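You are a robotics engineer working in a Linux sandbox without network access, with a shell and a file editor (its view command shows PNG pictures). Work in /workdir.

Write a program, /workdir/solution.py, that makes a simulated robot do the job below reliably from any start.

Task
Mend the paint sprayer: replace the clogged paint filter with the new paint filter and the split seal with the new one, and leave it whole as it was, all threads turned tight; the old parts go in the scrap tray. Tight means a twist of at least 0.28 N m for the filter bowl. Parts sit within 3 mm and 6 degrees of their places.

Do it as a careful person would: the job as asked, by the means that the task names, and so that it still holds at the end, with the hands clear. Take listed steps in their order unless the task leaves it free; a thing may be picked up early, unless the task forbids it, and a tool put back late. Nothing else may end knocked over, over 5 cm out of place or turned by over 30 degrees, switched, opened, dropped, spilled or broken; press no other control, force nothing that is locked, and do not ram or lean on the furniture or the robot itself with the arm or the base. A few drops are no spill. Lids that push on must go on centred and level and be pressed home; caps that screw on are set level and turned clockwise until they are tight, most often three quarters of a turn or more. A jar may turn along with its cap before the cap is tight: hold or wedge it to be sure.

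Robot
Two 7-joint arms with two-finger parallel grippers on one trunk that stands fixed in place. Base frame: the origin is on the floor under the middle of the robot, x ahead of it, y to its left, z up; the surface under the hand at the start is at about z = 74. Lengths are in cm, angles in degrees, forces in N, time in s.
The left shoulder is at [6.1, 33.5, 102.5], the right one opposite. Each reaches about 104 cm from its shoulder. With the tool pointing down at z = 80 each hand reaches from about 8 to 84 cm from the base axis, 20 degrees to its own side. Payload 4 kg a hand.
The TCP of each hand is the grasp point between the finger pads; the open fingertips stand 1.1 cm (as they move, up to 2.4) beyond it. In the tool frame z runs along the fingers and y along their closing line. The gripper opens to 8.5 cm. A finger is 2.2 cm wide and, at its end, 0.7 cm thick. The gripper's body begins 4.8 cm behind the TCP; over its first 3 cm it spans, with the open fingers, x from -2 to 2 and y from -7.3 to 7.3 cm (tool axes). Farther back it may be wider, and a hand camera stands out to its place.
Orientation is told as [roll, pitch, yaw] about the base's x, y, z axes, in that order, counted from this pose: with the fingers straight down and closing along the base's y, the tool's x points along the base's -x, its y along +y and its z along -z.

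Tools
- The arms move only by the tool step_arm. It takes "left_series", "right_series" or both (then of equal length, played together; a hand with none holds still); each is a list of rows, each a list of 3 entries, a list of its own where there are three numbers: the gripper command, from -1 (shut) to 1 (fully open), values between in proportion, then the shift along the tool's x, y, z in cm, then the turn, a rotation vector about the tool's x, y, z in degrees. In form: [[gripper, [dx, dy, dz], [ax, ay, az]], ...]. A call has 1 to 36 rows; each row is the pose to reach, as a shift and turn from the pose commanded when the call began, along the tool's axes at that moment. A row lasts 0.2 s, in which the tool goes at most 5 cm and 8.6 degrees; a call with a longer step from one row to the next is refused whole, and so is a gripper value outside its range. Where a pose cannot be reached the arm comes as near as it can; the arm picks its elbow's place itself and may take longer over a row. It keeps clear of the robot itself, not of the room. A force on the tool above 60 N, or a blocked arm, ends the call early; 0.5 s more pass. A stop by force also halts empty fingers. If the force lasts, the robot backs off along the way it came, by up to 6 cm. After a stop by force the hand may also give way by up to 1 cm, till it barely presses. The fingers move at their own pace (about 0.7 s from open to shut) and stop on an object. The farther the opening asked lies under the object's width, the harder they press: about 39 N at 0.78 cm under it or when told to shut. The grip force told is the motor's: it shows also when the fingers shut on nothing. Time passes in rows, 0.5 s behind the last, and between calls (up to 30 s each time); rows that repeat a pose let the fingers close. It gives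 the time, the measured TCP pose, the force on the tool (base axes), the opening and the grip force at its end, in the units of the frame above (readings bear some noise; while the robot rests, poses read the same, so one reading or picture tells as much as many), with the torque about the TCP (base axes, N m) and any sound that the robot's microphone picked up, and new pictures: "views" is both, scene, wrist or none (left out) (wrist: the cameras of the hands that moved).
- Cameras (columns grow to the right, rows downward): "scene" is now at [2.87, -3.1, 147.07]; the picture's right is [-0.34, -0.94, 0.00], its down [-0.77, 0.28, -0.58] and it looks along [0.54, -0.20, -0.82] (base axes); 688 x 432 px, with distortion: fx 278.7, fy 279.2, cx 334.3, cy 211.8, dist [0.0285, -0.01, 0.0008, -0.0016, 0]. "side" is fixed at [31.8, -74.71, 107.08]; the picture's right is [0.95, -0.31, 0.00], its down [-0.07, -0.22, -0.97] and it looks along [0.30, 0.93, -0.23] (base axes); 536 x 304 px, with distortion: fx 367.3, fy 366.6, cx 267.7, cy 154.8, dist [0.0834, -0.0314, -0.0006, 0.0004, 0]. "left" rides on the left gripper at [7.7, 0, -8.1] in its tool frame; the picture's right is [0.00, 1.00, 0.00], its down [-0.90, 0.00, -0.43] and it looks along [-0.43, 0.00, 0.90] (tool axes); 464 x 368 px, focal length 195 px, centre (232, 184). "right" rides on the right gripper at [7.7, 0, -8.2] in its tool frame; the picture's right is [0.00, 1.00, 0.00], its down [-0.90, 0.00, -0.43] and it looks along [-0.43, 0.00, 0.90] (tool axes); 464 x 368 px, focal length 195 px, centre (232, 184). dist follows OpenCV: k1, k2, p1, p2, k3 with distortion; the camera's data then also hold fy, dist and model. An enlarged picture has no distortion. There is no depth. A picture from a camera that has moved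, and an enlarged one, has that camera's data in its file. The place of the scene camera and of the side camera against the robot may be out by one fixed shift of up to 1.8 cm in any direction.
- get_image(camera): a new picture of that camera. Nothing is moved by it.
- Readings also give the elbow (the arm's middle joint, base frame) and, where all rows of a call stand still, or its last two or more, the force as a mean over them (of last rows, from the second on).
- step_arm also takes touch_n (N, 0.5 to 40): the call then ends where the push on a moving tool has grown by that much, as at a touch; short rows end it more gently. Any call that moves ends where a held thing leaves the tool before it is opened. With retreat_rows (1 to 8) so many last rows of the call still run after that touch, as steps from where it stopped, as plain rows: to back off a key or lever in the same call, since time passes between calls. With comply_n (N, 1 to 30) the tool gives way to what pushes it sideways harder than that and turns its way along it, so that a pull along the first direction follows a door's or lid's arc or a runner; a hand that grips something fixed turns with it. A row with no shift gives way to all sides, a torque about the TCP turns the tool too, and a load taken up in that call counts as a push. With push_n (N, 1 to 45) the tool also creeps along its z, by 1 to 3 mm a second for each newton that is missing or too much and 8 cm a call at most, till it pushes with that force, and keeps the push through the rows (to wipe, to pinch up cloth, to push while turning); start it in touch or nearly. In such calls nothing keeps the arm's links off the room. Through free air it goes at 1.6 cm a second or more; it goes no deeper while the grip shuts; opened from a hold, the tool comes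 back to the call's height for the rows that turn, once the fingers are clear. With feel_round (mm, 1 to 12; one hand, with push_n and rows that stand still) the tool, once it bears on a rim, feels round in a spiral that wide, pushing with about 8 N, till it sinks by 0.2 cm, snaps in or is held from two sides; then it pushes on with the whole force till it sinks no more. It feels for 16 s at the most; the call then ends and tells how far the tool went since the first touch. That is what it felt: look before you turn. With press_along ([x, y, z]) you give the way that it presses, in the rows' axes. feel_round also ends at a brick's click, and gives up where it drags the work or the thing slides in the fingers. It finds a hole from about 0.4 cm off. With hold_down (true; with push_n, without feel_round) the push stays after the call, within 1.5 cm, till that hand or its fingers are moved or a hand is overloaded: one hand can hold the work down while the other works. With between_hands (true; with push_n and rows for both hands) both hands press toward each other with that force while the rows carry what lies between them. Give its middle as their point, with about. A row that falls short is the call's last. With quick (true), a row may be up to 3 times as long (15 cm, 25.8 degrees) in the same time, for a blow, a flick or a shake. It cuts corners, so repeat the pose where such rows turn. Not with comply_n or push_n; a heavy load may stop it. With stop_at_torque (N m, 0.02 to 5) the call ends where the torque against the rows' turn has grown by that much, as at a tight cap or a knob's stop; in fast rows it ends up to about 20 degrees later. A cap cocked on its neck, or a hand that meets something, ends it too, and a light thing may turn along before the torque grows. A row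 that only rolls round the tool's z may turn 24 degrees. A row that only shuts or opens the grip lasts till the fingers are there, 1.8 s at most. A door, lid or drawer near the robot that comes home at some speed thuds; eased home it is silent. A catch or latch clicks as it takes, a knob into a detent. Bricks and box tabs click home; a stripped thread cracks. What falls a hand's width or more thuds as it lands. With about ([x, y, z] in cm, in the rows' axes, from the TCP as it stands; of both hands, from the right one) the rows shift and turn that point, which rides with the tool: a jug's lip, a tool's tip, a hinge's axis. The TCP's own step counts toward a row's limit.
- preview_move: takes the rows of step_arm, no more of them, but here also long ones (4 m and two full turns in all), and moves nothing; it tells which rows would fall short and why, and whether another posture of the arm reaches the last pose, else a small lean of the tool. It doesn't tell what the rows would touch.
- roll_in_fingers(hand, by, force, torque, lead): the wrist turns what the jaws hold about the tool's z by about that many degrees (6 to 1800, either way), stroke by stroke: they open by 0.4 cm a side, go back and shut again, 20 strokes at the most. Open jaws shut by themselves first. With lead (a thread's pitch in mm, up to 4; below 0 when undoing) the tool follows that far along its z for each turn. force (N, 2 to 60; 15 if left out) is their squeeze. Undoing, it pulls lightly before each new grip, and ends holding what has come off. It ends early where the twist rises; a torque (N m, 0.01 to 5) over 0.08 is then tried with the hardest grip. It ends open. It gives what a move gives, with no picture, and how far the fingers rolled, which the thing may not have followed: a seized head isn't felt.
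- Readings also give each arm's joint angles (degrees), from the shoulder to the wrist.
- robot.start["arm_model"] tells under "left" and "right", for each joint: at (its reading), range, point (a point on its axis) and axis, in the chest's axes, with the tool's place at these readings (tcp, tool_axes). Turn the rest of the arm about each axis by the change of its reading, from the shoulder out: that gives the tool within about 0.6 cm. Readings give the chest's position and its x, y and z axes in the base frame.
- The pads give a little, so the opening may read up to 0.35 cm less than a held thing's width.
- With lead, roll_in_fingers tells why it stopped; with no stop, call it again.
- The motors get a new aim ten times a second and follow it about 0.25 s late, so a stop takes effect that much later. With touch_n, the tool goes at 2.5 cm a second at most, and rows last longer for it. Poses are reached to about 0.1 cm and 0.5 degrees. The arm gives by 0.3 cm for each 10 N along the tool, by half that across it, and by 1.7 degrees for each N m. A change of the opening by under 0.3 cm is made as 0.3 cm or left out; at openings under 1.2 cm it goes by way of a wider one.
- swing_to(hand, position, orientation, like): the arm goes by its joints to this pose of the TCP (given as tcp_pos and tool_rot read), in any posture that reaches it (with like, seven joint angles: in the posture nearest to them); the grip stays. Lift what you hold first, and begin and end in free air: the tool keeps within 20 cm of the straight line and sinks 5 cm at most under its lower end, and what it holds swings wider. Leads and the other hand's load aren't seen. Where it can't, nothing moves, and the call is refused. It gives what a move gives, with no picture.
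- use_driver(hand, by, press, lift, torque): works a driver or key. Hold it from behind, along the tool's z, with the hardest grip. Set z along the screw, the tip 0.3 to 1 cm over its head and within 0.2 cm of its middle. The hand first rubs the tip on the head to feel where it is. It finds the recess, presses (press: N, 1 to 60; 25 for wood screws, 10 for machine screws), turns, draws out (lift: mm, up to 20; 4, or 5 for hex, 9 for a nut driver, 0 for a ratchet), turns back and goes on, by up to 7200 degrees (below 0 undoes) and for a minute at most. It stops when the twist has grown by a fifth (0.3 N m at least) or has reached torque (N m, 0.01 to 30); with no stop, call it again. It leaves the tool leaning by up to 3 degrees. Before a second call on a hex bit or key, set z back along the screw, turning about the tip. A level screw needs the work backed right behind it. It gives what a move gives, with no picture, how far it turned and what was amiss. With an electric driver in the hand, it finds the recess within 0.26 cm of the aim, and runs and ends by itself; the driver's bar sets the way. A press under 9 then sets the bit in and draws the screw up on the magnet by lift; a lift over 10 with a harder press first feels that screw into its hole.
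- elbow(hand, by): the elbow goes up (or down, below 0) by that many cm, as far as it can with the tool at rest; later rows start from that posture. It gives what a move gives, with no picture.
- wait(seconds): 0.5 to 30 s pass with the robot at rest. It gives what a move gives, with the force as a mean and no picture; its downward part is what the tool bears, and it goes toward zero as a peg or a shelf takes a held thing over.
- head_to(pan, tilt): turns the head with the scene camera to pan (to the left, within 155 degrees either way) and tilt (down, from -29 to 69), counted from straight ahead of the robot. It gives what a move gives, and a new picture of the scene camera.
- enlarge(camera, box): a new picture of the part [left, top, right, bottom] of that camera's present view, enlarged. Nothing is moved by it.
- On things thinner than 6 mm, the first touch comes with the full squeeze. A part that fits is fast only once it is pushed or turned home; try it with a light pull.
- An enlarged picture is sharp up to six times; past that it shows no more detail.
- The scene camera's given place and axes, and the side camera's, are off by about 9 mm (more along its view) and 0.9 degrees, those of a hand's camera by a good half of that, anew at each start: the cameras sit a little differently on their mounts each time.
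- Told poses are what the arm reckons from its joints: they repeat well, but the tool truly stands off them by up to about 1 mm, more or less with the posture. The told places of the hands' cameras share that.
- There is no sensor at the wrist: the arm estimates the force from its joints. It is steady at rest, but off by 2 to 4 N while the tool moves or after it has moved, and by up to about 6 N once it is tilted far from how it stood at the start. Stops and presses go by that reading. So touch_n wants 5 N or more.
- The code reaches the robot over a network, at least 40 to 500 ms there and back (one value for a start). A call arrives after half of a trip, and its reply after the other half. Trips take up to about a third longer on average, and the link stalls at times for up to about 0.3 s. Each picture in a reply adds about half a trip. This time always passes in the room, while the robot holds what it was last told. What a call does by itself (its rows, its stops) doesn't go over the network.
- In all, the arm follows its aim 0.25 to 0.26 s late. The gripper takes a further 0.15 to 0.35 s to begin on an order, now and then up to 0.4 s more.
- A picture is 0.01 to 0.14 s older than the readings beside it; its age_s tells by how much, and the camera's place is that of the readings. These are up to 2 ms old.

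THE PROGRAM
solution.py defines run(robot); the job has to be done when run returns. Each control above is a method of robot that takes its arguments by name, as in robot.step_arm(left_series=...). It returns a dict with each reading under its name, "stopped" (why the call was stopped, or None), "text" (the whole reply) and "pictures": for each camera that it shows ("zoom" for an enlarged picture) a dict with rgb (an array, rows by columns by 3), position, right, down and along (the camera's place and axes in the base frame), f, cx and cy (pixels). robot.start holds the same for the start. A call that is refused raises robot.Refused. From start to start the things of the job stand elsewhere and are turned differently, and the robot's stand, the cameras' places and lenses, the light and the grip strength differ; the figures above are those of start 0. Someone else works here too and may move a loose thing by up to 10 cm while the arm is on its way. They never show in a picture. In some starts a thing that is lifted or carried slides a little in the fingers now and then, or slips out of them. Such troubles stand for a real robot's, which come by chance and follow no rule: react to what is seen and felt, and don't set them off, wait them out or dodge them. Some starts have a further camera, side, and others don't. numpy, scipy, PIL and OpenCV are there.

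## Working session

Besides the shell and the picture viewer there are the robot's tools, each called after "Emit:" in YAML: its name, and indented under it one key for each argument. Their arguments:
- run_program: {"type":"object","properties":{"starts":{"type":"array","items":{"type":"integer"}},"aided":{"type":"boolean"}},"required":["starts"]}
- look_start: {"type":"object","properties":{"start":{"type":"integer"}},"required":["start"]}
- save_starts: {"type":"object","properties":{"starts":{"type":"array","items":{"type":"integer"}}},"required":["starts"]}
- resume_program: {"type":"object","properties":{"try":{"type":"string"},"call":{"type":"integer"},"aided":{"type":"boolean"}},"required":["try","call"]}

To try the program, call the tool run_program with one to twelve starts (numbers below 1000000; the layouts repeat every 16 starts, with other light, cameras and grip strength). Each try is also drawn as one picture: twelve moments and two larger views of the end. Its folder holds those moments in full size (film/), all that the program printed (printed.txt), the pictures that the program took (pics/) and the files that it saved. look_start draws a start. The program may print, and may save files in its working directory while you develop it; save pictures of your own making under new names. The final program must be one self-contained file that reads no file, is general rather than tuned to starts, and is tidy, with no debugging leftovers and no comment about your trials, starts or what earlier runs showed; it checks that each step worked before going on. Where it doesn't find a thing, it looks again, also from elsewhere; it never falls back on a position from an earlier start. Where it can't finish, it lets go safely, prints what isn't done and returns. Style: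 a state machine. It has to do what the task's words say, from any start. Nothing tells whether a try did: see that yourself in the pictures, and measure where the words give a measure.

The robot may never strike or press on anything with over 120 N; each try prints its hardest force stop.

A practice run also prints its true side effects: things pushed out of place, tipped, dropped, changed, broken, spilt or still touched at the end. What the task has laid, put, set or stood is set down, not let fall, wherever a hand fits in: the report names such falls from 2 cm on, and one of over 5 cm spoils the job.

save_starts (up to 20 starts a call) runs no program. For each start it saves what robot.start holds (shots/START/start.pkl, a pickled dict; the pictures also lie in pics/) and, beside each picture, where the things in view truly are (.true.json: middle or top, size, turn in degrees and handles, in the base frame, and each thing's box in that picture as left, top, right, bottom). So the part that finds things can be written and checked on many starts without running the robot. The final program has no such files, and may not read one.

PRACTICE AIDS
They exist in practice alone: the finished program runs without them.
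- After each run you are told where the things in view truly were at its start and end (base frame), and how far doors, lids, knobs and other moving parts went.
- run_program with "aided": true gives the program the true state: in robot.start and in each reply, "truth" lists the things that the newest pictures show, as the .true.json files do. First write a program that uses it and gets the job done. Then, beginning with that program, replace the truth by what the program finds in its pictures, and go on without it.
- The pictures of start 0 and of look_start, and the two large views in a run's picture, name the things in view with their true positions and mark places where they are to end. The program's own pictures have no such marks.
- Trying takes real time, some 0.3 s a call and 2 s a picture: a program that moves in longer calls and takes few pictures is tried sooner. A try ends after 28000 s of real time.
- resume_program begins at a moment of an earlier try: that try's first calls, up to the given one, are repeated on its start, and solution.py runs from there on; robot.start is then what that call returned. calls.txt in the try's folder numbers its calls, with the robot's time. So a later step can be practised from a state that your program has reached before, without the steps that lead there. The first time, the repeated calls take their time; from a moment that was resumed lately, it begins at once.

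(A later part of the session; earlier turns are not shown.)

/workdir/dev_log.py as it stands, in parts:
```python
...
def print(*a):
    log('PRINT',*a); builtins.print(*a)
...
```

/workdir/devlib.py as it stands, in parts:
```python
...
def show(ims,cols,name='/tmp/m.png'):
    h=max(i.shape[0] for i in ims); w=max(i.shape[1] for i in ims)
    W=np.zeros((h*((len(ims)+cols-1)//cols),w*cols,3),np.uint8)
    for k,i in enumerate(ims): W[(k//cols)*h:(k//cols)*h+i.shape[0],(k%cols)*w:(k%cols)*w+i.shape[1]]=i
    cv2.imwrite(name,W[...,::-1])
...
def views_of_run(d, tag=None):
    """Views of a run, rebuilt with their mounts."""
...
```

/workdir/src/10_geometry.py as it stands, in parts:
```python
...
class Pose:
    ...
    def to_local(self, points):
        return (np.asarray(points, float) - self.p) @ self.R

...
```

Emit:
run_program:
  starts: [112,113,114,115,116,117,118,119,120,121,122,123]
  aided: true

```text
start 112: the program ran to its end; ended at 657 s after 210 calls; force stops 0; side effects: none; picture: runs/027_start112/film.png
truly, at the start (base frame, cm): new seal middle [66.5, -7.5, 76.6], turned -180.0 degrees; new paint filter middle [60.7, -2.3, 77.6], turned 95.0 degrees; filter bowl middle [59.0, 5.0, 84.6], turned -90.0 degrees; scrap tray top [50.8, -17.5, 74.4], turned -93.0 degrees; scrap tray middle [50.8, -17.5, 75.5], turned -93.0 degrees; countertop sample middle [55.0, 39.5, 74.9], turned 3.0 degrees
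truly, at the end (base frame, cm): new seal middle [58.9, 5.0, 81.0], turned -150.0 degrees; new paint filter middle [59.0, 5.0, 84.4], turned 112.0 degrees; filter bowl middle [59.0, 5.0, 84.6], turned 26.0 degrees; clogged paint filter middle [51.6, -19.1, 75.6], turned -3.0 degrees; split seal middle [47.7, -17.3, 74.6], turned -120.0 degrees; scrap tray top [50.8, -17.5, 74.4], turned -93.0 degrees; tub of joint compound middle [52.0, -57.0, 93.5], turned -76.0 degrees; countertop sample middle [55.0, 39.5, 74.9], turned 3.0 degrees; brown mailer right front ear middle [49.7, 57.8, 74.1], turned to -0.0 degrees (shut 90.0, open 0.0)
truly, parts that move: brown mailer right front ear turns from 90 (shut) to 0 (open) degrees: -0 at the start, -0 to -0 on the way, -0 at the end; brown mailer right inner wall turns from 90 (shut) to 0 (open) degrees: 0 at the start, 0 to 0 on the way, 0 at the end; brown mailer right wall top turns from 90 (shut) to 0 (open) degrees: 0 at the start, 0 to 0 on the way, 0 at the end; brown mailer right outer wall turns from 90 (shut) to 0 (open) degrees: 0 at the start, 0 to 0 on the way, 0 at the end; brown mailer right back ear turns from 90 (shut) to 0 (open) degrees: 0 at the start, 0 to 0 on the way, 0 at the end; brown mailer right lid wing turns from 90 (shut) to 0 (open) degrees: 0 at the start, 0 to 0 on the way, 0 at the end; brown mailer front wall turns from 90 (shut) to 0 (open) degrees: 0 at the start, 0 to 0 on the way, 0 at the end

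start 113: the program ran to its end; ended at 632 s after 194 calls; force stops 0; side effects: none; picture: runs/027_start113/film.png
truly, at the start (base frame, cm): new seal middle [66.5, -7.5, 76.6], turned 180.0 degrees; new paint filter middle [65.7, 1.5, 77.6], turned -12.0 degrees; filter bowl middle [59.0, 5.0, 84.6], turned -90.0 degrees; scrap tray top [51.6, -6.8, 74.4], turned -175.0 degrees
truly, at the end (base frame, cm): new seal middle [59.1, 5.0, 81.0], turned -180.0 degrees; new paint filter middle [59.0, 4.9, 84.4], turned 25.0 degrees; filter bowl middle [59.0, 5.0, 84.6], turned -174.0 degrees; clogged paint filter middle [50.3, -8.7, 75.6], turned -174.0 degrees; split seal middle [54.7, -6.7, 74.6], turned 164.0 degrees; scrap tray top [51.6, -6.8, 74.4], turned -175.0 degrees; tub of joint compound middle [52.0, -57.0, 93.5], turned -76.0 degrees; countertop sample middle [55.0, 39.5, 74.9], turned 3.0 degrees; brown mailer right front ear middle [49.8, 57.7, 74.1], turned to -0.0 degrees (shut 90.0, open 0.0)
truly, parts that move: brown mailer right front ear turns from 90 (shut) to 0 (open) degrees: -0 at the start, -0 to -0 on the way, -0 at the end; brown mailer right inner wall turns from 90 (shut) to 0 (open) degrees: 0 at the start, 0 to 0 on the way, 0 at the end; brown mailer right wall top turns from 90 (shut) to 0 (open) degrees: 0 at the start, 0 to 0 on the way, 0 at the end; brown mailer right outer wall turns from 90 (shut) to 0 (open) degrees: 0 at the start, 0 to 0 on the way, 0 at the end; brown mailer right back ear turns from 90 (shut) to 0 (open) degrees: 0 at the start, 0 to 0 on the way, 0 at the end; brown mailer right lid wing turns from 90 (shut) to 0 (open) degrees: 0 at the start, 0 to 0 on the way, 0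 at the end

start 114: the program ran to its end; ended at 18 s after 10 calls; force stops 0; side effects: none; picture: runs/027_start114/film.png
truly, at the start (base frame, cm): new seal middle [66.5, -2.5, 76.6], turned 180.0 degrees; new paint filter middle [75.7, -11.0, 77.6], turned -57.0 degrees; filter bowl middle [59.0, 10.0, 84.6], turned -90.0 degrees; scrap tray top [71.1, 11.4, 74.4], turned 90.0 degrees; countertop sample middle [55.0, 44.5, 74.9], turned 3.0 degrees
truly, at the end (base frame, cm): new seal middle [66.5, -2.5, 76.6], turned 180.0 degrees; new paint filter middle [75.7, -11.0, 77.6], turned -57.0 degrees; filter bowl middle [59.0, 10.0, 84.6], turned -90.0 degrees; scrap tray top [71.1, 11.4, 74.4], turned 90.0 degrees; tub of joint compound middle [52.0, -52.0, 93.5], turned -76.0 degrees; cup of water middle [51.0, -72.0, 93.5], turned -86.0 degrees; countertop sample middle [55.0, 44.5, 74.9], turned 3.0 degrees
survey: the sprayer and the new seal do not show

start 115: the program ran to its end; ended at 459 s after 184 calls; force stops 0; side effects: none; picture: runs/027_start115/film.png
truly, at the start (base frame, cm): new seal middle [66.5, -12.5, 76.6], turned 180.0 degrees; new paint filter middle [75.6, -0.6, 77.6], turned 28.0 degrees; filter bowl middle [59.0, 0.0, 84.6], turned -90.0 degrees; scrap tray top [61.3, -25.3, 74.4], turned -122.0 degrees; countertop sample middle [55.0, 34.5, 74.9], turned 3.0 degrees; scrap tray middle [61.3, -25.3, 75.5], turned -122.0 degrees
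truly, at the end (base frame, cm): new seal middle [59.0, -0.1, 81.0], turned -134.0 degrees; new paint filter middle [59.0, -0.1, 84.4], turned 35.0 degrees; filter bowl middle [61.9, 25.0, 79.4], turned -45.0 degrees; clogged paint filter middle [62.9, -25.5, 75.6], turned -122.0 degrees; split seal middle [59.5, -27.9, 74.6], turned -105.0 degrees; scrap tray top [61.3, -25.3, 74.4], turned -122.0 degrees; countertop sample middle [55.0, 34.5, 74.9], turned 3.0 degrees; door sample middle [70.0, 34.5, 74.9], turned -4.0 degrees; brown mailer right inner wall middle [59.0, 44.8, 74.1], turned to 0.0 degrees (shut 90.0, open 0.0); brown mailer right wall top middle [59.0, 48.3, 74.1], turned to 0.0 degrees (shut 90.0, open 0.0); brown mailer right outer wall middle [59.0, 51.9, 74.1], turned to 0.0 degrees (shut 90.0, open 0.0); brown mailer right back ear middle [68.3, 52.7, 74.1], turned to 0.0 degrees (shut 90.0, open 0.0); brown mailer right front ear middle [49.8, 52.7, 74.1], turned to -0.0 degrees (shut 90.0, open 0.0); tub of joint compound middle [52.0, -62.0, 93.5], turned -76.0 degrees; brown mailer right lid wing middle [77.7, 53.8, 74.1], turned to 0.0 degrees (shut 90.0, open 0.0); brown mailer middle [59.0, 65.0, 74.1], turned -90.0 degrees
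truly, parts that move: brown mailer right front ear turns from 90 (shut) to 0 (open) degrees: -0 at the start, -0 to -0 on the way, -0 at the end; brown mailer right inner wall turns from 90 (shut) to 0 (open) degrees: 0 at the start, 0 to 0 on the way, 0 at the end; compound mixer paddle turns from 0 (shut) to 360 (open) degrees: -0 at the start, -0 to -0 on the way, -0 at the end; brown mailer right wall top turns from 90 (shut) to 0 (open) degrees: 0 at the start, 0 to 0 on the way, 0 at the end; brown mailer right outer wall turns from 90 (shut) to 0 (open) degrees: 0 at the start, 0 to 0 on the way, 0 at the end; brown mailer right back ear turns from 90 (shut) to 0 (open) degrees: 0 at the start, 0 to 0 on the way, 0 at the end; brown mailer right lid wing turns from 90 (shut) to 0 (open) degrees: 0 at the start, 0 to 0 on the way, 0 at the end
put_on_bowl: the bowl is not where it was

start 116: the program ran to its end; ended at 729 s after 214 calls; force stops 0; side effects: none; picture: runs/027_start116/film.png
truly, at the start (base frame, cm): new seal middle [66.5, -7.5, 76.6], turned 180.0 degrees; new paint filter middle [72.0, 1.2, 75.2], turned 1.0 degrees; filter bowl middle [59.0, 5.0, 84.6], turned -90.0 degrees; scrap tray top [52.1, -17.2, 74.4], turned -82.0 degrees; scrap tray middle [52.1, -17.2, 75.5], turned -82.0 degrees
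truly, at the end (base frame, cm): new seal middle [59.0, 5.0, 81.0], turned -132.0 degrees; new paint filter middle [59.0, 4.9, 84.4], turned 154.0 degrees; filter bowl middle [59.0, 5.0, 84.6], turned -173.0 degrees; clogged paint filter middle [53.7, -18.6, 75.6], turned -173.0 degrees; split seal middle [49.0, -17.6, 74.6], turned -165.0 degrees; scrap tray top [52.1, -17.2, 74.4], turned -82.0 degrees; tub of joint compound middle [52.0, -57.0, 93.5], turned -76.0 degrees; countertop sample middle [55.0, 39.5, 74.9], turned 3.0 degrees; brown mailer right front ear middle [49.8, 57.7, 74.1], turned to -0.0 degrees (shut 90.0, open 0.0)
truly, parts that move: brown mailer right front ear turns from 90 (shut) to 0 (open) degrees: -0 at the start, -0 to -0 on the way, -0 at the end; brown mailer right inner wall turns from 90 (shut) to 0 (open) degrees: 0 at the start, 0 to 0 on the way, 0 at the end; brown mailer right wall top turns from 90 (shut) to 0 (open) degrees: 0 at the start, 0 to 0 on the way, 0 at the end; brown mailer right outer wall turns from 90 (shut) to 0 (open) degrees: 0 at the start, 0 to 0 on the way, 0 at the end; brown mailer right back ear turns from 90 (shut) to 0 (open) degrees: 0 at the start, 0 to 0 on the way, 0 at the end; brown mailer right lid wing turns from 90 (shut) to 0 (open) degrees: 0 at the start, 0 to 0 on the way, 0 at the end; brown mailer front wall turns from 90 (shut) to 0 (open) degrees: 0 at the start, 0 to 0 on the way, 0 at the end

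start 117: the program ran to its end; ended at 650 s after 213 calls; force stops 0; side effects: none; picture: runs/027_start117/film.png
truly, at the start (base frame, cm): new seal middle [66.5, -12.5, 76.6], turned -180.0 degrees; new paint filter middle [51.5, 1.6, 77.6], turned -99.0 degrees; filter bowl middle [59.0, 0.0, 84.6], turned -90.0 degrees; scrap tray top [53.2, -11.6, 74.4], turned -98.0 degrees; scrap tray middle [53.2, -11.6, 75.5], turned -98.0 degrees; tub of joint compound middle [52.0, -62.0, 93.5], turned -76.0 degrees; countertop sample middle [55.0, 34.5, 74.9], turned 3.0 degrees
truly, at the end (base frame, cm): new seal middle [59.0, 0.0, 81.0], turned 180.0 degrees; new paint filter middle [59.0, 0.0, 84.4], turned -122.0 degrees; filter bowl middle [59.0, 0.0, 84.6], turned -90.0 degrees; clogged paint filter middle [51.5, -13.1, 75.6], turned 82.0 degrees; split seal middle [53.4, -8.8, 74.6], turned -105.0 degrees; scrap tray top [53.2, -11.6, 74.4], turned -98.0 degrees; tub of joint compound middle [52.0, -62.0, 93.5], turned -76.0 degrees; countertop sample middle [55.0, 34.5, 74.9], turned 3.0 degrees; brown mailer right front ear middle [49.7, 52.8, 74.1], turned to -0.0 degrees (shut 90.0, open 0.0)
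truly, parts that move: brown mailer right front ear turns from 90 (shut) to 0 (open) degrees: -0 at the start, -0 to -0 on the way, -0 at the end; brown mailer right inner wall turns from 90 (shut) to 0 (open) degrees: 0 at the start, 0 to 0 on the way, 0 at the end; brown mailer right wall top turns from 90 (shut) to 0 (open) degrees: 0 at the start, 0 to 0 on the way, 0 at the end; brown mailer right outer wall turns from 90 (shut) to 0 (open) degrees: 0 at the start, 0 to 0 on the way, 0 at the end; brown mailer right back ear turns from 90 (shut) to 0 (open) degrees: 0 at the start, 0 to 0 on the way, 0 at the end; brown mailer right lid wing turns from 90 (shut) to 0 (open) degrees: 0 at the start, 0 to 0 on the way, 0 at the end

start 118: the program ran to its end; ended at 608 s after 195 calls; force stops 0; side effects: none; picture: runs/027_start118/film.png
truly, at the start (base frame, cm): new seal middle [66.5, -7.5, 76.6], turned -180.0 degrees; new paint filter middle [80.3, -13.0, 77.6], turned -85.0 degrees; filter bowl middle [59.0, 5.0, 84.6], turned -90.0 degrees; scrap tray top [52.3, -9.9, 74.4], turned -84.0 degrees; scrap tray middle [52.3, -9.9, 75.5], turned -84.0 degrees; countertop sample middle [55.0, 39.5, 74.9], turned 3.0 degrees
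truly, at the end (base frame, cm): new seal middle [59.0, 5.0, 81.0], turned 179.0 degrees; new paint filter middle [59.0, 5.0, 84.4], turned -60.0 degrees; filter bowl middle [59.0, 5.0, 84.6], turned 179.0 degrees; clogged paint filter middle [51.2, -11.7, 75.6], turned -174.0 degrees; split seal middle [55.1, -9.7, 74.6], turned -179.0 degrees; scrap tray top [52.3, -9.9, 74.4], turned -84.0 degrees; tub of joint compound middle [52.0, -57.0, 93.5], turned -76.0 degrees; countertop sample middle [55.0, 39.5, 74.9], turned 3.0 degrees; brown mailer right front ear middle [49.7, 57.8, 74.1], turned to -0.0 degrees (shut 90.0, open 0.0); cup of water middle [51.0, -77.0, 93.5], turned -86.0 degrees
truly, parts that move: brown mailer right front ear turns from 90 (shut) to 0 (open) degrees: -0 at the start, -0 to -0 on the way, -0 at the end; brown mailer right inner wall turns from 90 (shut) to 0 (open) degrees: 0 at the start, 0 to 0 on the way, 0 at the end; brown mailer right wall top turns from 90 (shut) to 0 (open) degrees: 0 at the start, 0 to 0 on the way, 0 at the end; brown mailer right outer wall turns from 90 (shut) to 0 (open) degrees: 0 at the start, 0 to 0 on the way, 0 at the end; brown mailer right back ear turns from 90 (shut) to 0 (open) degrees: 0 at the start, 0 to 0 on the way, 0 at the end; brown mailer right lid wing turns from 90 (shut) to 0 (open) degrees: 0 at the start, 0 to 0 on the way, 0 at the end

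start 119: the program ran to its end; ended at 612 s after 203 calls; force stops 0; side effects: none; picture: runs/027_start119/film.png
truly, at the start (base frame, cm): new seal middle [66.5, 12.5, 76.6], turned 180.0 degrees; new paint filter middle [56.6, 32.3, 78.4], turned -32.0 degrees; filter bowl middle [59.0, 25.0, 84.6], turned -90.0 degrees; scrap tray top [53.7, 9.0, 74.4], turned -122.0 degrees; countertop sample middle [55.0, 59.5, 74.9], turned 3.0 degrees; scrap tray middle [53.7, 9.0, 75.5], turned -122.0 degrees; tub of joint compound middle [52.0, -37.0, 93.5], turned -76.0 degrees; door sample middle [70.0, 59.5, 74.9], turned -4.0 degrees
truly, at the end (base frame, cm): new seal middle [59.0, 25.0, 81.0], turned 180.0 degrees; new paint filter middle [59.0, 25.0, 84.4], turned -76.0 degrees; filter bowl middle [59.0, 25.0, 84.6], turned -148.0 degrees; clogged paint filter middle [54.2, 6.6, 75.6], turned -33.0 degrees; split seal middle [51.2, 10.4, 74.6], turned 15.0 degrees; scrap tray top [53.7, 9.0, 74.4], turned -122.0 degrees; tub of joint compound middle [52.0, -37.0, 93.5], turned -76.0 degrees; cup of water middle [51.0, -57.0, 93.5], turned -86.0 degrees; compound mixer paddle middle [75.7, -42.0, 126.9], turned to -0.0 degrees (shut 0.0, open 360.0)
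truly, parts that move: compound mixer paddle turns from 0 (shut) to 360 (open) degrees: -0 at the start, -0 to -0 on the way, -0 at the end; brown mailer right inner wall turns from 90 (shut) to 0 (open) degrees: 0 at the start, 0 to 0 on the way, 0 at the end; brown mailer right wall top turns from 90 (shut) to 0 (open) degrees: 0 at the start, 0 to 0 on the way, 0 at the end; brown mailer right outer wall turns from 90 (shut) to 0 (open) degrees: 0 at the start, 0 to 0 on the way, 0 at the end; brown mailer right front ear turns from 90 (shut) to 0 (open) degrees: -0 at the start, -0 to -0 on the way, -0 at the end; brown mailer right back ear turns from 90 (shut) to 0 (open) degrees: 0 at the start, 0 to 0 on the way, 0 at the end; brown mailer right lid wing turns from 90 (shut) to 0 (open) degrees: 0 at the start, 0 to 0 on the way, 0 at the end

start 120: the program ran to its end; ended at 485 s after 195 calls; force stops 0; side effects: sprayer bowl is still touched; picture: runs/027_start120/film.png
truly, at the start (base frame, cm): new seal middle [66.5, -7.5, 76.6], turned 180.0 degrees; new paint filter middle [75.9, -10.2, 78.8], turned -151.0 degrees; filter bowl middle [59.0, 5.0, 84.6], turned -90.0 degrees; scrap tray top [53.9, -11.3, 74.4], turned -109.0 degrees; scrap tray middle [53.9, -11.3, 75.5], turned -109.0 degrees
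truly, at the end (base frame, cm): new seal middle [59.0, 5.0, 81.0], turned -164.0 degrees; new paint filter middle [59.0, 5.0, 84.4], turned -133.0 degrees; filter bowl middle [59.0, 5.0, 85.4], turned -137.0 degrees; clogged paint filter middle [51.8, -12.5, 75.6], turned -19.0 degrees; split seal middle [56.7, -12.4, 74.6], turned 30.0 degrees; scrap tray top [53.9, -11.3, 74.4], turned -109.0 degrees; scrap tray middle [53.9, -11.3, 75.5], turned -109.0 degrees; tub of joint compound middle [52.0, -57.0, 93.5], turned -76.0 degrees; countertop sample middle [55.0, 39.5, 74.9], turned 3.0 degrees; leaflet middle [96.4, -6.0, 87.3], turned -102.0 degrees; door sample middle [70.0, 39.5, 74.9], turned -4.0 degrees
truly, parts that move: brown mailer right front ear turns from 90 (shut) to 0 (open) degrees: -0 at the start, -0 to -0 on the way, -0 at the end; brown mailer right inner wall turns from 90 (shut) to 0 (open) degrees: 0 at the start, 0 to 0 on the way, 0 at the end; brown mailer right wall top turns from 90 (shut) to 0 (open) degrees: 0 at the start, 0 to 0 on the way, 0 at the end; brown mailer right outer wall turns from 90 (shut) to 0 (open) degrees: 0 at the start, 0 to 0 on the way, 0 at the end; brown mailer right back ear turns from 90 (shut) to 0 (open) degrees: 0 at the start, 0 to 0 on the way, 0 at the end; brown mailer right lid wing turns from 90 (shut) to 0 (open) degrees: 0 at the start, 0 to 0 on the way, 0 at the end
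put_on_bowl: the left hand was stopped: stopped in row 11 (left hand): the arm was blocked; the commanded pose is now the measured one

start 121: the program ran to its end; ended at 720 s after 230 calls; force stops 0; side effects: none; picture: runs/027_start121/film.png
truly, at the start (base frame, cm): new seal middle [66.5, -7.5, 76.6], turned 180.0 degrees; new paint filter middle [77.9, -10.7, 77.6], turned 134.0 degrees; filter bowl middle [59.0, 5.0, 84.6], turned -90.0 degrees; scrap tray top [50.5, -16.2, 74.4], turned -90.0 degrees; scrap tray middle [50.5, -16.2, 75.5], turned -90.0 degrees
truly, at the end (base frame, cm): new seal middle [59.0, 4.9, 81.0], turned -146.0 degrees; new paint filter middle [59.0, 5.0, 84.4], turned 154.0 degrees; filter bowl middle [59.0, 5.0, 84.6], turned 50.0 degrees; clogged paint filter middle [48.5, -17.7, 75.6], turned 180.0 degrees; split seal middle [53.3, -16.1, 74.6], turned -180.0 degrees; scrap tray top [50.5, -16.2, 74.4], turned -90.0 degrees; tub of joint compound middle [52.0, -57.0, 93.5], turned -76.0 degrees; countertop sample middle [55.0, 39.5, 74.9], turned 3.0 degrees; brown mailer right front ear middle [49.8, 57.7, 74.1], turned to -0.0 degrees (shut 90.0, open 0.0)
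truly, parts that move: brown mailer right front ear turns from 90 (shut) to 0 (open) degrees: -0 at the start, -0 to -0 on the way, -0 at the end; brown mailer right inner wall turns from 90 (shut) to 0 (open) degrees: 0 at the start, 0 to 0 on the way, 0 at the end; brown mailer right wall top turns from 90 (shut) to 0 (open) degrees: 0 at the start, 0 to 0 on the way, 0 at the end; brown mailer right outer wall turns from 90 (shut) to 0 (open) degrees: 0 at the start, 0 to 0 on the way, 0 at the end; brown mailer right back ear turns from 90 (shut) to 0 (open) degrees: 0 at the start, 0 to 0 on the way, 0 at the end; brown mailer right lid wing turns from 90 (shut) to 0 (open) degrees: 0 at the start, 0 to 0 on the way, 0 at the end

start 122: the program ran to its end; ended at 672 s after 194 calls; force stops 0; side effects: none; picture: runs/027_start122/film.png
truly, at the start (base frame, cm): new seal middle [66.5, -7.5, 76.6], turned 180.0 degrees; new paint filter middle [75.4, 2.0, 77.6], turned 89.0 degrees; filter bowl middle [59.0, 5.0, 84.6], turned -90.0 degrees; scrap tray top [51.6, -17.0, 74.4], turned -93.0 degrees; scrap tray middle [51.6, -17.0, 75.5], turned -93.0 degrees
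truly, at the end (base frame, cm): new seal middle [59.0, 5.0, 81.0], turned -150.0 degrees; new paint filter middle [59.0, 5.0, 84.4], turned 98.0 degrees; filter bowl middle [59.0, 5.0, 84.6], turned -150.0 degrees; clogged paint filter middle [52.9, -18.9, 75.6], turned -3.0 degrees; split seal middle [48.3, -17.0, 74.6], turned -120.0 degrees; scrap tray top [51.6, -17.0, 74.4], turned -93.0 degrees; tub of joint compound middle [52.0, -57.0, 93.5], turned -76.0 degrees; countertop sample middle [55.0, 39.5, 74.9], turned 3.0 degrees; brown mailer right front ear middle [49.8, 57.7, 74.1], turned to -0.0 degrees (shut 90.0, open 0.0)
truly, parts that move: brown mailer right front ear turns from 90 (shut) to 0 (open) degrees: -0 at the start, -0 to -0 on the way, -0 at the end; brown mailer right inner wall turns from 90 (shut) to 0 (open) degrees: 0 at the start, 0 to 0 on the way, 0 at the end; brown mailer right wall top turns from 90 (shut) to 0 (open) degrees: 0 at the start, 0 to 0 on the way, 0 at the end; brown mailer right outer wall turns from 90 (shut) to 0 (open) degrees: 0 at the start, 0 to 0 on the way, 0 at the end; brown mailer right back ear turns from 90 (shut) to 0 (open) degrees: 0 at the start, 0 to 0 on the way, 0 at the end; brown mailer right lid wing turns from 90 (shut) to 0 (open) degrees: 0 at the start, 0 to 0 on the way, 0 at the end; brown mailer front wall turns from 90 (shut) to 0 (open) degrees: 0 at the start, 0 to 0 on the way, 0 at the end

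start 123: the program ran to its end; ended at 635 s after 199 calls; force stops 0; side effects: none; picture: runs/027_start123/film.png
truly, at the start (base frame, cm): new seal middle [66.5, -2.5, 76.6], turned 180.0 degrees; new paint filter middle [70.9, 2.5, 77.6], turned -135.0 degrees; filter bowl middle [59.0, 10.0, 84.6], turned -90.0 degrees; scrap tray top [54.3, -2.3, 74.4], turned -112.0 degrees; scrap tray middle [54.3, -2.3, 75.5], turned -112.0 degrees; tub of joint compound middle [52.0, -52.0, 93.5], turned -76.0 degrees
truly, at the end (base frame, cm): new seal middle [59.0, 10.0, 81.0], turned -151.0 degrees; new paint filter middle [59.0, 10.0, 84.4], turned -109.0 degrees; filter bowl middle [59.0, 10.0, 84.6], turned 46.0 degrees; clogged paint filter middle [56.2, -1.6, 75.6], turned -112.0 degrees; split seal middle [53.0, -5.2, 74.6], turned -120.0 degrees; scrap tray top [54.3, -2.3, 74.4], turned -112.0 degrees; tub of joint compound middle [52.0, -52.0, 93.5], turned -76.0 degrees; cup of water middle [51.0, -72.0, 93.5], turned -86.0 degrees; countertop sample middle [55.0, 44.5, 74.9], turned 3.0 degrees
truly, parts that move: brown mailer right inner wall turns from 90 (shut) to 0 (open) degrees: 0 at the start, 0 to 0 on the way, 0 at the end; brown mailer right wall top turns from 90 (shut) to 0 (open) degrees: 0 at the start, 0 to 0 on the way, 0 at the end; brown mailer right front ear turns from 90 (shut) to 0 (open) degrees: -0 at the start, -0 to -0 on the way, -0 at the end; brown mailer right outer wall turns from 90 (shut) to 0 (open) degrees: 0 at the start, 0 to 0 on the way, 0 at the end; brown mailer right back ear turns from 90 (shut) to 0 (open) degrees: 0 at the start, 0 to 0 on the way, 0 at the end
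```

```bash
cd /workdir; cat runs/027_start114/log.txt; for s in 115 120; do echo "=== $s"; sed -n '/take_off_bowl/,$p' runs/027_start$s/log.txt | grep -i "bowl\|fit gap\|feel\|PRINT\|LOWER\|step_arm" | cut -c1-280; done; grep -h "POSTURE" runs/027_*/log.txt | cut -c1-150 | head -20; grep  "feel_round \|sight bowl" runs/027_*/log.txt | cut -c6-170
```

```text
[  2    2.2   0.3] STATE survey
[ 10   17.8   0.5] PRINT survey: the sprayer and the new seal do not show
=== 115
[ 46   84.3   4.3] STATE take_off_bowl
[ 49   93.3   5.1] GRIP bowl left slant 0 at [59.    0.07 89.43] lean [0. 0.] hd 45 posture [ 8.3 74.2 97.1 10.2] risk 0.0 part [59.    0.07 84.6 ] truth ([59.0, 0.0, 84.6], 0)
[ 52   99.4   5.1] bowl share 0.71 [58.94 -0.05 90.05]
[ 66  256.0   5.3] sight bowl [0.27 0.02 4.82] [ 0. -0. -1.] 0.4430379746835443 None
[ 67  260.1   5.6] HOVER bowl [62.16 25.27 79.4 ] [0. 0. 1.] lean [0. 0.] hd -90 posture [  15.3   58.7 -107.    11.7] risk 5.4 open 5.0
[ 73  269.4   5.6] LOWER gap 0.46 F [-0.7  1.2 -2.5] open 5.0
[ 99  318.1   6.4] LOWER gap 0.11 F [-0.1  0.8  1.4] open 2.33
[121  355.9   7.8] LOWER gap 0.0 F [-0.3 -1.   2.4] open 4.0
[146  396.2   9.0] LOWER gap 0.09 F [-2.1  2.5  0.9] open 4.0
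[146  396.2   9.0] fit gap 0.09 foot [59.03 -0.11 74.  ] nudge 0 0
[176  440.6   9.7] LOWER gap 0.81 F [ 0.5 -0.1  1.2] open 2.33
[176  440.6   9.7] fit gap 0.81 foot [58.9  -0.18 74.  ] nudge 0 0
[177  443.8   9.7] step_arm {'views': 'none', 'push_n': 8, 'feel_round': 4, 'press_along': [0.5254716510722676, 0.02078716859970489, 0.850557133613605]} -> ['the right tool went since the first touch: [0.17, 0.02, -0.89]', 'stopped in row 3 (right hand): it sank and bears again, 
[177  443.8   9.7] after feel_round -0.06 [ 0.14  0.01 -0.06] [-0.3  0.   0.7]
[180  447.4   9.8] STATE put_on_bowl
[180  447.4   9.9] GRIP bowl left slant 0 at [62.08 25.23 84.69] lean [-0. -0.] hd -83 posture [  15.3   59.2 -113.9   11.6] risk 4.8 part [62.08 25.23 79.86] truth ([61.9, 25.0, 79.4], 0)
[184  458.8   9.9] bowl share 0.42 [61.76 25.93 85.76]
[184  458.8   9.9] PRINT put_on_bowl: the bowl is not where it was
=== 120
[ 44   75.8   4.0] STATE take_off_bowl
[ 46   79.1   4.8] GRIP bowl left slant 0 at [59.01  5.06 89.43] lean [0. 0.] hd 105 posture [11.  69.9 40.1 10.4] risk 0.0 part [59.01  5.06 84.6 ] truth ([59.0, 5.0, 84.6], 0)
[ 49   84.1   4.8] bowl share 0.69 [58.97  5.11 89.98]
[ 62  239.1   5.0] sight bowl [-0.01  0.07  4.98] [ 0. -0. -1.] 0.5694444444444444 None
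[ 63  243.5   5.3] HOVER bowl [52.59 29.06 79.4 ] [0. 0. 1.] lean [0. 0.] hd -90 posture [  25.3   47.1 -107.4   13.5] risk 5.2 open 4.88
[ 69  252.3   5.3] LOWER gap 0.47 F [-1.5  0.9 -2.6] open 4.88
[ 88  292.5   6.1] LOWER gap -0.16 F [ 0.   0.8 -1.5] open 2.32
[110  330.9   7.8] LOWER gap -0.12 F [-1.   2.5 -0.3] open 4.0
[140  380.1   9.1] LOWER gap 0.07 F [ 2.  -0.3  1.1] open 4.0
[140  380.1   9.1] fit gap 0.07 foot [58.89  5.   74.  ] nudge 0 0
[165  419.0   9.8] LOWER gap -0.02 F [2.1 0.1 1.4] open 2.32
[165  419.0   9.8] fit gap -0.02 foot [58.9   5.02 74.  ] nudge 0 0
[168  422.4   9.9] STATE put_on_bowl
[168  422.4  10.0] GRIP bowl left slant 0 at [52.61 29.04 84.7 ] lean [-0.  0.] hd 94 posture [25.1 47.8 69.2 13.3] risk 4.8 part [52.6  29.04 79.87] truth ([52.5, 29.0, 79.4], 0)
[172  432.1  10.0] bowl share 0.68 [52.49 29.16 84.84]
[183  449.5  10.1] HOVER bowl [59.01  5.06 85.4 ] [0. 0. 1.] lean [0. 0.] hd 60 posture [10.8 71.  85.2 10.3] risk 0.0 open 4.96
[185  450.8  10.3] sight bowl [0.07 0.05 4.76] [ 0. -0. -1.] 0.16901408450704225 [58.91  4.93 81.04]
[193  464.7  10.3] LOWER gap 0.51 F [ 0.   1.2 -3.4] open 4.92
[193  464.7  10.3] fit gap 0.51 foot [58.91  4.93 74.  ] nudge 0 0
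[194  481.9  10.3] after feel_round 0.44 [0.05 0.13 0.44] [2.9 0.  4.6]
[195  485.1  10.3] step_arm {'views': 'none'} -> ['stops so far: 1', 'stopped in row 11 (left hand): the arm was blocked; the commanded pose is now the measured one']
[195  485.1  10.3] PRINT put_on_bowl: the left hand was stopped: stopped in row 11 (left hand): the arm was blocked; the commanded pose is now the measured one
[ 29   53.8   2.2] POSTURE right [70.35 -6.93 99.23] [46.6, 44.2, 54.3, 72.4, -53.7, 58.2, -48.3] [14. 45. 87.  8.]
[ 31   56.6   2.3] POSTURE right [59.29  1.56 95.63] [73.6, 54.6, 65.5, 67.9, -26.5, 65.6, -51.1] [12. 70. 93. 40.]
[100  331.0   8.1] POSTURE right [54.5  -6.76 81.23] [59.8, 60.5, 64.2, 83.5, -55.8, 71.3, 11.2] [18. 53. 38. 13.]
[136  397.0   9.7] POSTURE right [65.41  1.34 85.61] [54.9, 63.0, 60.6, 59.7, -51.9, 70.0, 2.4] [ 9. 59. 34. 18.]
[165  448.8  10.4] POSTURE left [51.31 28.91 88.69] [36.2, 35.8, 48.2, 99.9, -30.7, 58.4, -67.6] [  25.   53. -108.   12.]
[ 92  307.3   6.4] POSTURE right [ 60.09 -23.23  81.55] [58.9, 51.3, 42.1, 114.0, 70.3, 9.7, 44.4] [ 31.  49. -35.  94.]
[112  386.0   8.2] POSTURE right [ 48.93 -17.59  81.12] [36.3, 38.6, 25.4, 103.5, -23.3, 43.1, 16.6] [27. 42. 18. 15.]
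[184  535.2  10.3] POSTURE left [52.78 29.09 89.05] [35.1, 37.3, 48.6, 96.5, -31.5, 60.9, -64.9] [  23.   55. -104.   11.]
[166  428.8  10.1] POSTURE left [51.45 29.09 88.78] [35.7, 36.1, 48.2, 99.1, -30.6, 59.3, -67.8] [  24.   54. -108.   12.]
[ 25   45.4   2.2] POSTURE right [55.03 10.97 95.77] [65.0, 36.8, 33.8, 83.3, -22.6, 38.4, 3.1] [18. 40. 36. 28.]
[107  346.9   7.8] POSTURE right [ 53.4  -16.19  81.19] [39.6, 44.4, 32.9, 93.9, -29.0, 50.5, 4.6] [22. 47. 32. 14.]
027_start112/log.txt:[ 63  248.9   5.1] sight bowl [0.05 0.08 5.1 ] [ 0. -0. -1.] 0.8026315789473685 None
027_start112/log.txt:[175  449.4   9.8] after feel_round 0.01 [ 0.04 -0.18  0.01] [1.7 0.6 2.1]
027_start112/log.txt:[193  481.1  10.3] sight bowl [0.07 0.07 4.87] [ 0. -0. -1.] 0.6621621621621622 [58.94  5.13 81.04]
027_start113/log.txt:[ 59  243.7   5.3] sight bowl [ 0.04 -0.    5.04] [-0. -0. -1.] 0.7 None
027_start113/log.txt:[159  432.8  10.1] after feel_round -0.08 [-0.1   0.04 -0.08] [1.3 1.7 1.1]
027_start113/log.txt:[177  467.2  10.6] sight bowl [0.08 0.   4.88] [-0.  0. -1.] 0.78 [58.94  4.89 81.04]
027_start115/log.txt:[ 66  256.0   5.3] sight bowl [0.27 0.02 4.82] [ 0. -0. -1.] 0.4430379746835443 None
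027_start115/log.txt:[177  443.8   9.7] after feel_round -0.06 [ 0.14  0.01 -0.06] [-0.3  0.   0.7]
027_start116/log.txt:[ 61  272.0   5.5] sight bowl [0.15 0.09 4.86] [ 0. -0. -1.] 0.5 None
027_start116/log.txt:[150  460.8   9.5] after feel_round -0.02 [ 0.03 -0.21 -0.02] [-2.7  2.8 -0.2]
027_start116/log.txt:[197  558.9  10.6] sight bowl [-0.15  0.06  5.25] [-0.  0. -1.] 0.8461538461538461 [59.18  4.95 81.04]
027_start117/log.txt:[ 64  254.9   5.2] sight bowl [-0.17  0.04  5.29] [-0.  0. -1.] 0.8875 None
027_start117/log.txt:[176  448.1  10.2] after feel_round -0.13 [-0.02  0.07 -0.13] [-3.1 -5.2  8.8]
027_start117/log.txt:[198  482.4  10.8] sight bowl [-0.09  0.02  4.85] [ 0.  0. -1.] 0.7945205479452054 [58.94 -0.02 81.04]
027_start118/log.txt:[ 65  243.4   5.0] sight bowl [ 0.   -0.    5.04] [ 0. -0. -1.] 0.6829268292682927 None
027_start118/log.txt:[178  446.1  10.4] sight bowl [0.01 0.01 4.92] [-0.  0. -1.] 0.8205128205128205 [58.93  5.11 81.04]
027_start119/log.txt:[ 62  240.0   5.4] sight bowl [-0.23 -0.04  4.71] [-0. -0. -1.] 0.6956521739130435 None
027_start119/log.txt:[173  418.8   9.5] after feel_round 0.29 [-0.15 -0.32  0.29] [0.6 1.6 1.5]
027_start119/log.txt:[189  442.7  10.0] sight bowl [-0.07 -0.04  4.84] [-0.  0. -1.] 0.7808219178082192 [59.06 24.88 81.04]
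027_start120/log.txt:[ 62  239.1   5.0] sight bowl [-0.01  0.07  4.98] [ 0. -0. -1.] 0.5694444444444444 None
027_start120/log.txt:[185  450.8  10.3] sight bowl [0.07 0.05 4.76] [ 0. -0. -1.] 0.16901408450704225 [58.91  4.93 81.04]
027_start120/log.txt:[194  481.9  10.3] after feel_round 0.44 [0.05 0.13 0.44] [2.9 0.  4.6]
027_start121/log.txt:[ 62  252.0   5.0] sight bowl [0.14 0.02 4.86] [ 0. -0. -1.] 0.4225352112676056 None
027_start121/log.txt:[172  456.0   9.7] after feel_round -0.17 [ 0.17  0.08 -0.17] [ 0.4 -1.1  1.9]
027_start121/log.txt:[191  489.8  10.2] sight bowl [ 0.24 -0.01  4.69] [ 0. -0. -1.] 0.352112676056338 [58.88  5.02 81.04]
027_start121/log.txt:[199  512.0  10.3] after feel_round 0.59 [ 0.05 -0.23  0.59] [-2.4  1.1 -1.1]
027_start121/log.txt:[202  516.2  10.4] sight bowl [ 0.17 -0.02  4.86] [ 0. -0. -1.] 0.4507042253521127 [59.    4.98 81.04]
027_start121/log.txt:[210  537.2  10.5] after feel_round 0.43 [-0.04 -0.06  0.43] [-2.1 -1.3 -0.2]
027_start121/log.txt:[213  541.6  10.7] sight bowl [ 0.03 -0.03  5.25] [ 0.  0. -1.] 0.7532467532467533 [58.97  4.97 81.04]
027_start122/log.txt:[ 65  262.2   5.0] sight bowl [0.17 0.01 5.02] [ 0.  0. -1.] 0.3670886075949367 None
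027_start122/log.txt:[181  498.8  10.3] sight bowl [0.07 0.04 4.93] [ 0.  0. -1.] 0.8051948051948052 [58.79  4.97 81.04]
027_start123/log.txt:[ 58  239.0   4.9] sight bowl [0.18 0.13 4.9 ] [ 0.  0. -1.] 0.6666666666666666 None
027_start123/log.txt:[181  444.4  10.4] sight bowl [-0.31  0.04  5.02] [-0. -0. -1.] 0.275 [58.85  9.85 81.04]
027_start123/log.txt:[192  477.5  10.4] after feel_round 0.23 [0.15 0.23 0.23] [-9.5  7.7  9.5]
```

```bash
cd /workdir; ls runs/027_start114/pics | head -30; python - <<'E'
from devlib import *
fs=sorted(glob.glob('runs/027_start114/pics/*scene*.png'))[1:3]+sorted(glob.glob('runs/027_start114/pics/*zoom*.png'))[:1]
ims=[np.array(Image.open(f).convert('RGB')) for f in fs]
ims.append(views_of_run('runs/027_start115')[-1].rgb)
show(ims,2)
E
```

```text
000_left.json
000_left.png
000_right.json
000_right.png
000_scene.json
000_scene.png
000_side.json
000_side.png
001_right.json
001_right.png
002_left.json
002_left.png
006_scene.json
006_scene.png
007_scene.json
007_scene.png
008_scene.json
008_scene.png
009_scene.json
009_scene.png
010_scene.json
010_scene.png
011_scene.json
011_scene.png
```

View /tmp/m.png

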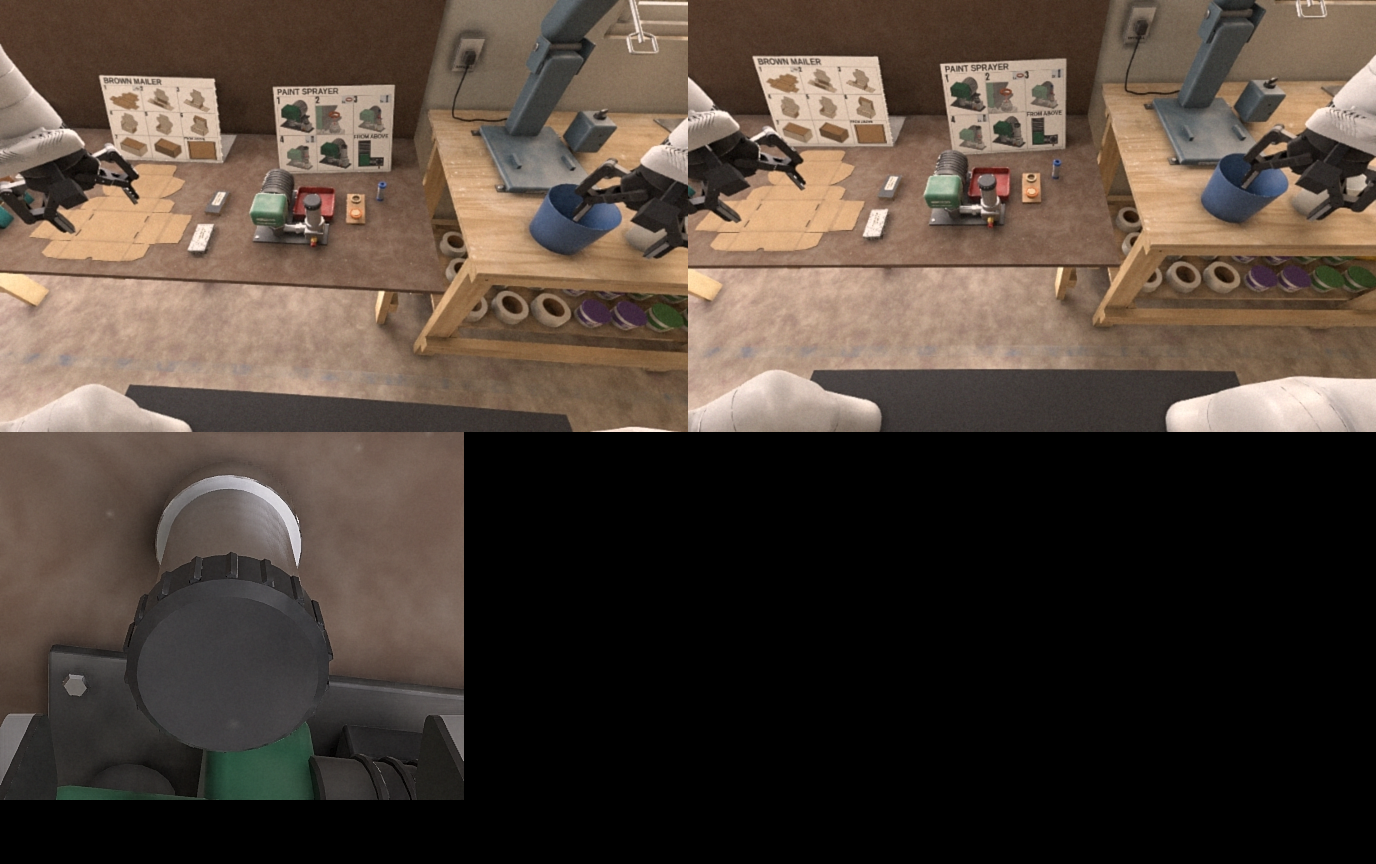

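```bash
cd /workdir; cat > t11.py <<'E'
from devlib import *
ims=[]
for s in (115,120,121,123,122,116):
    for v in views_of_run(f'runs/027_start{s}','sight_bowl')[:2]:
        t=v.truth['filter bowl']; c=np.array(t['centre']); print(s,v.tool.to_local(c),t['tilt'],round(v.focal[0]))
        ims.append(v.rgb)
show(ims,4)
E
python t11.py
```

```text
115 [ 0.08 -0.06  5.21] 0 392
120 [-0.08 -0.04  5.38] 0 392
120 [0.14 0.01 5.29] 0 365
121 [-0.   -0.14  5.28] 0 425
121 [ 0.   -0.02  5.28] 1 390
123 [-0.02 -0.03  4.99] 0 339
123 [-0.14 -0.13  5.37] 0 310
122 [-0.02  0.    5.13] 0 404
122 [-0.01 -0.03  5.01] 0 372
116 [0.07 0.02 5.13] 0 372
116 [-0.17 -0.02  5.27] 1 344
```

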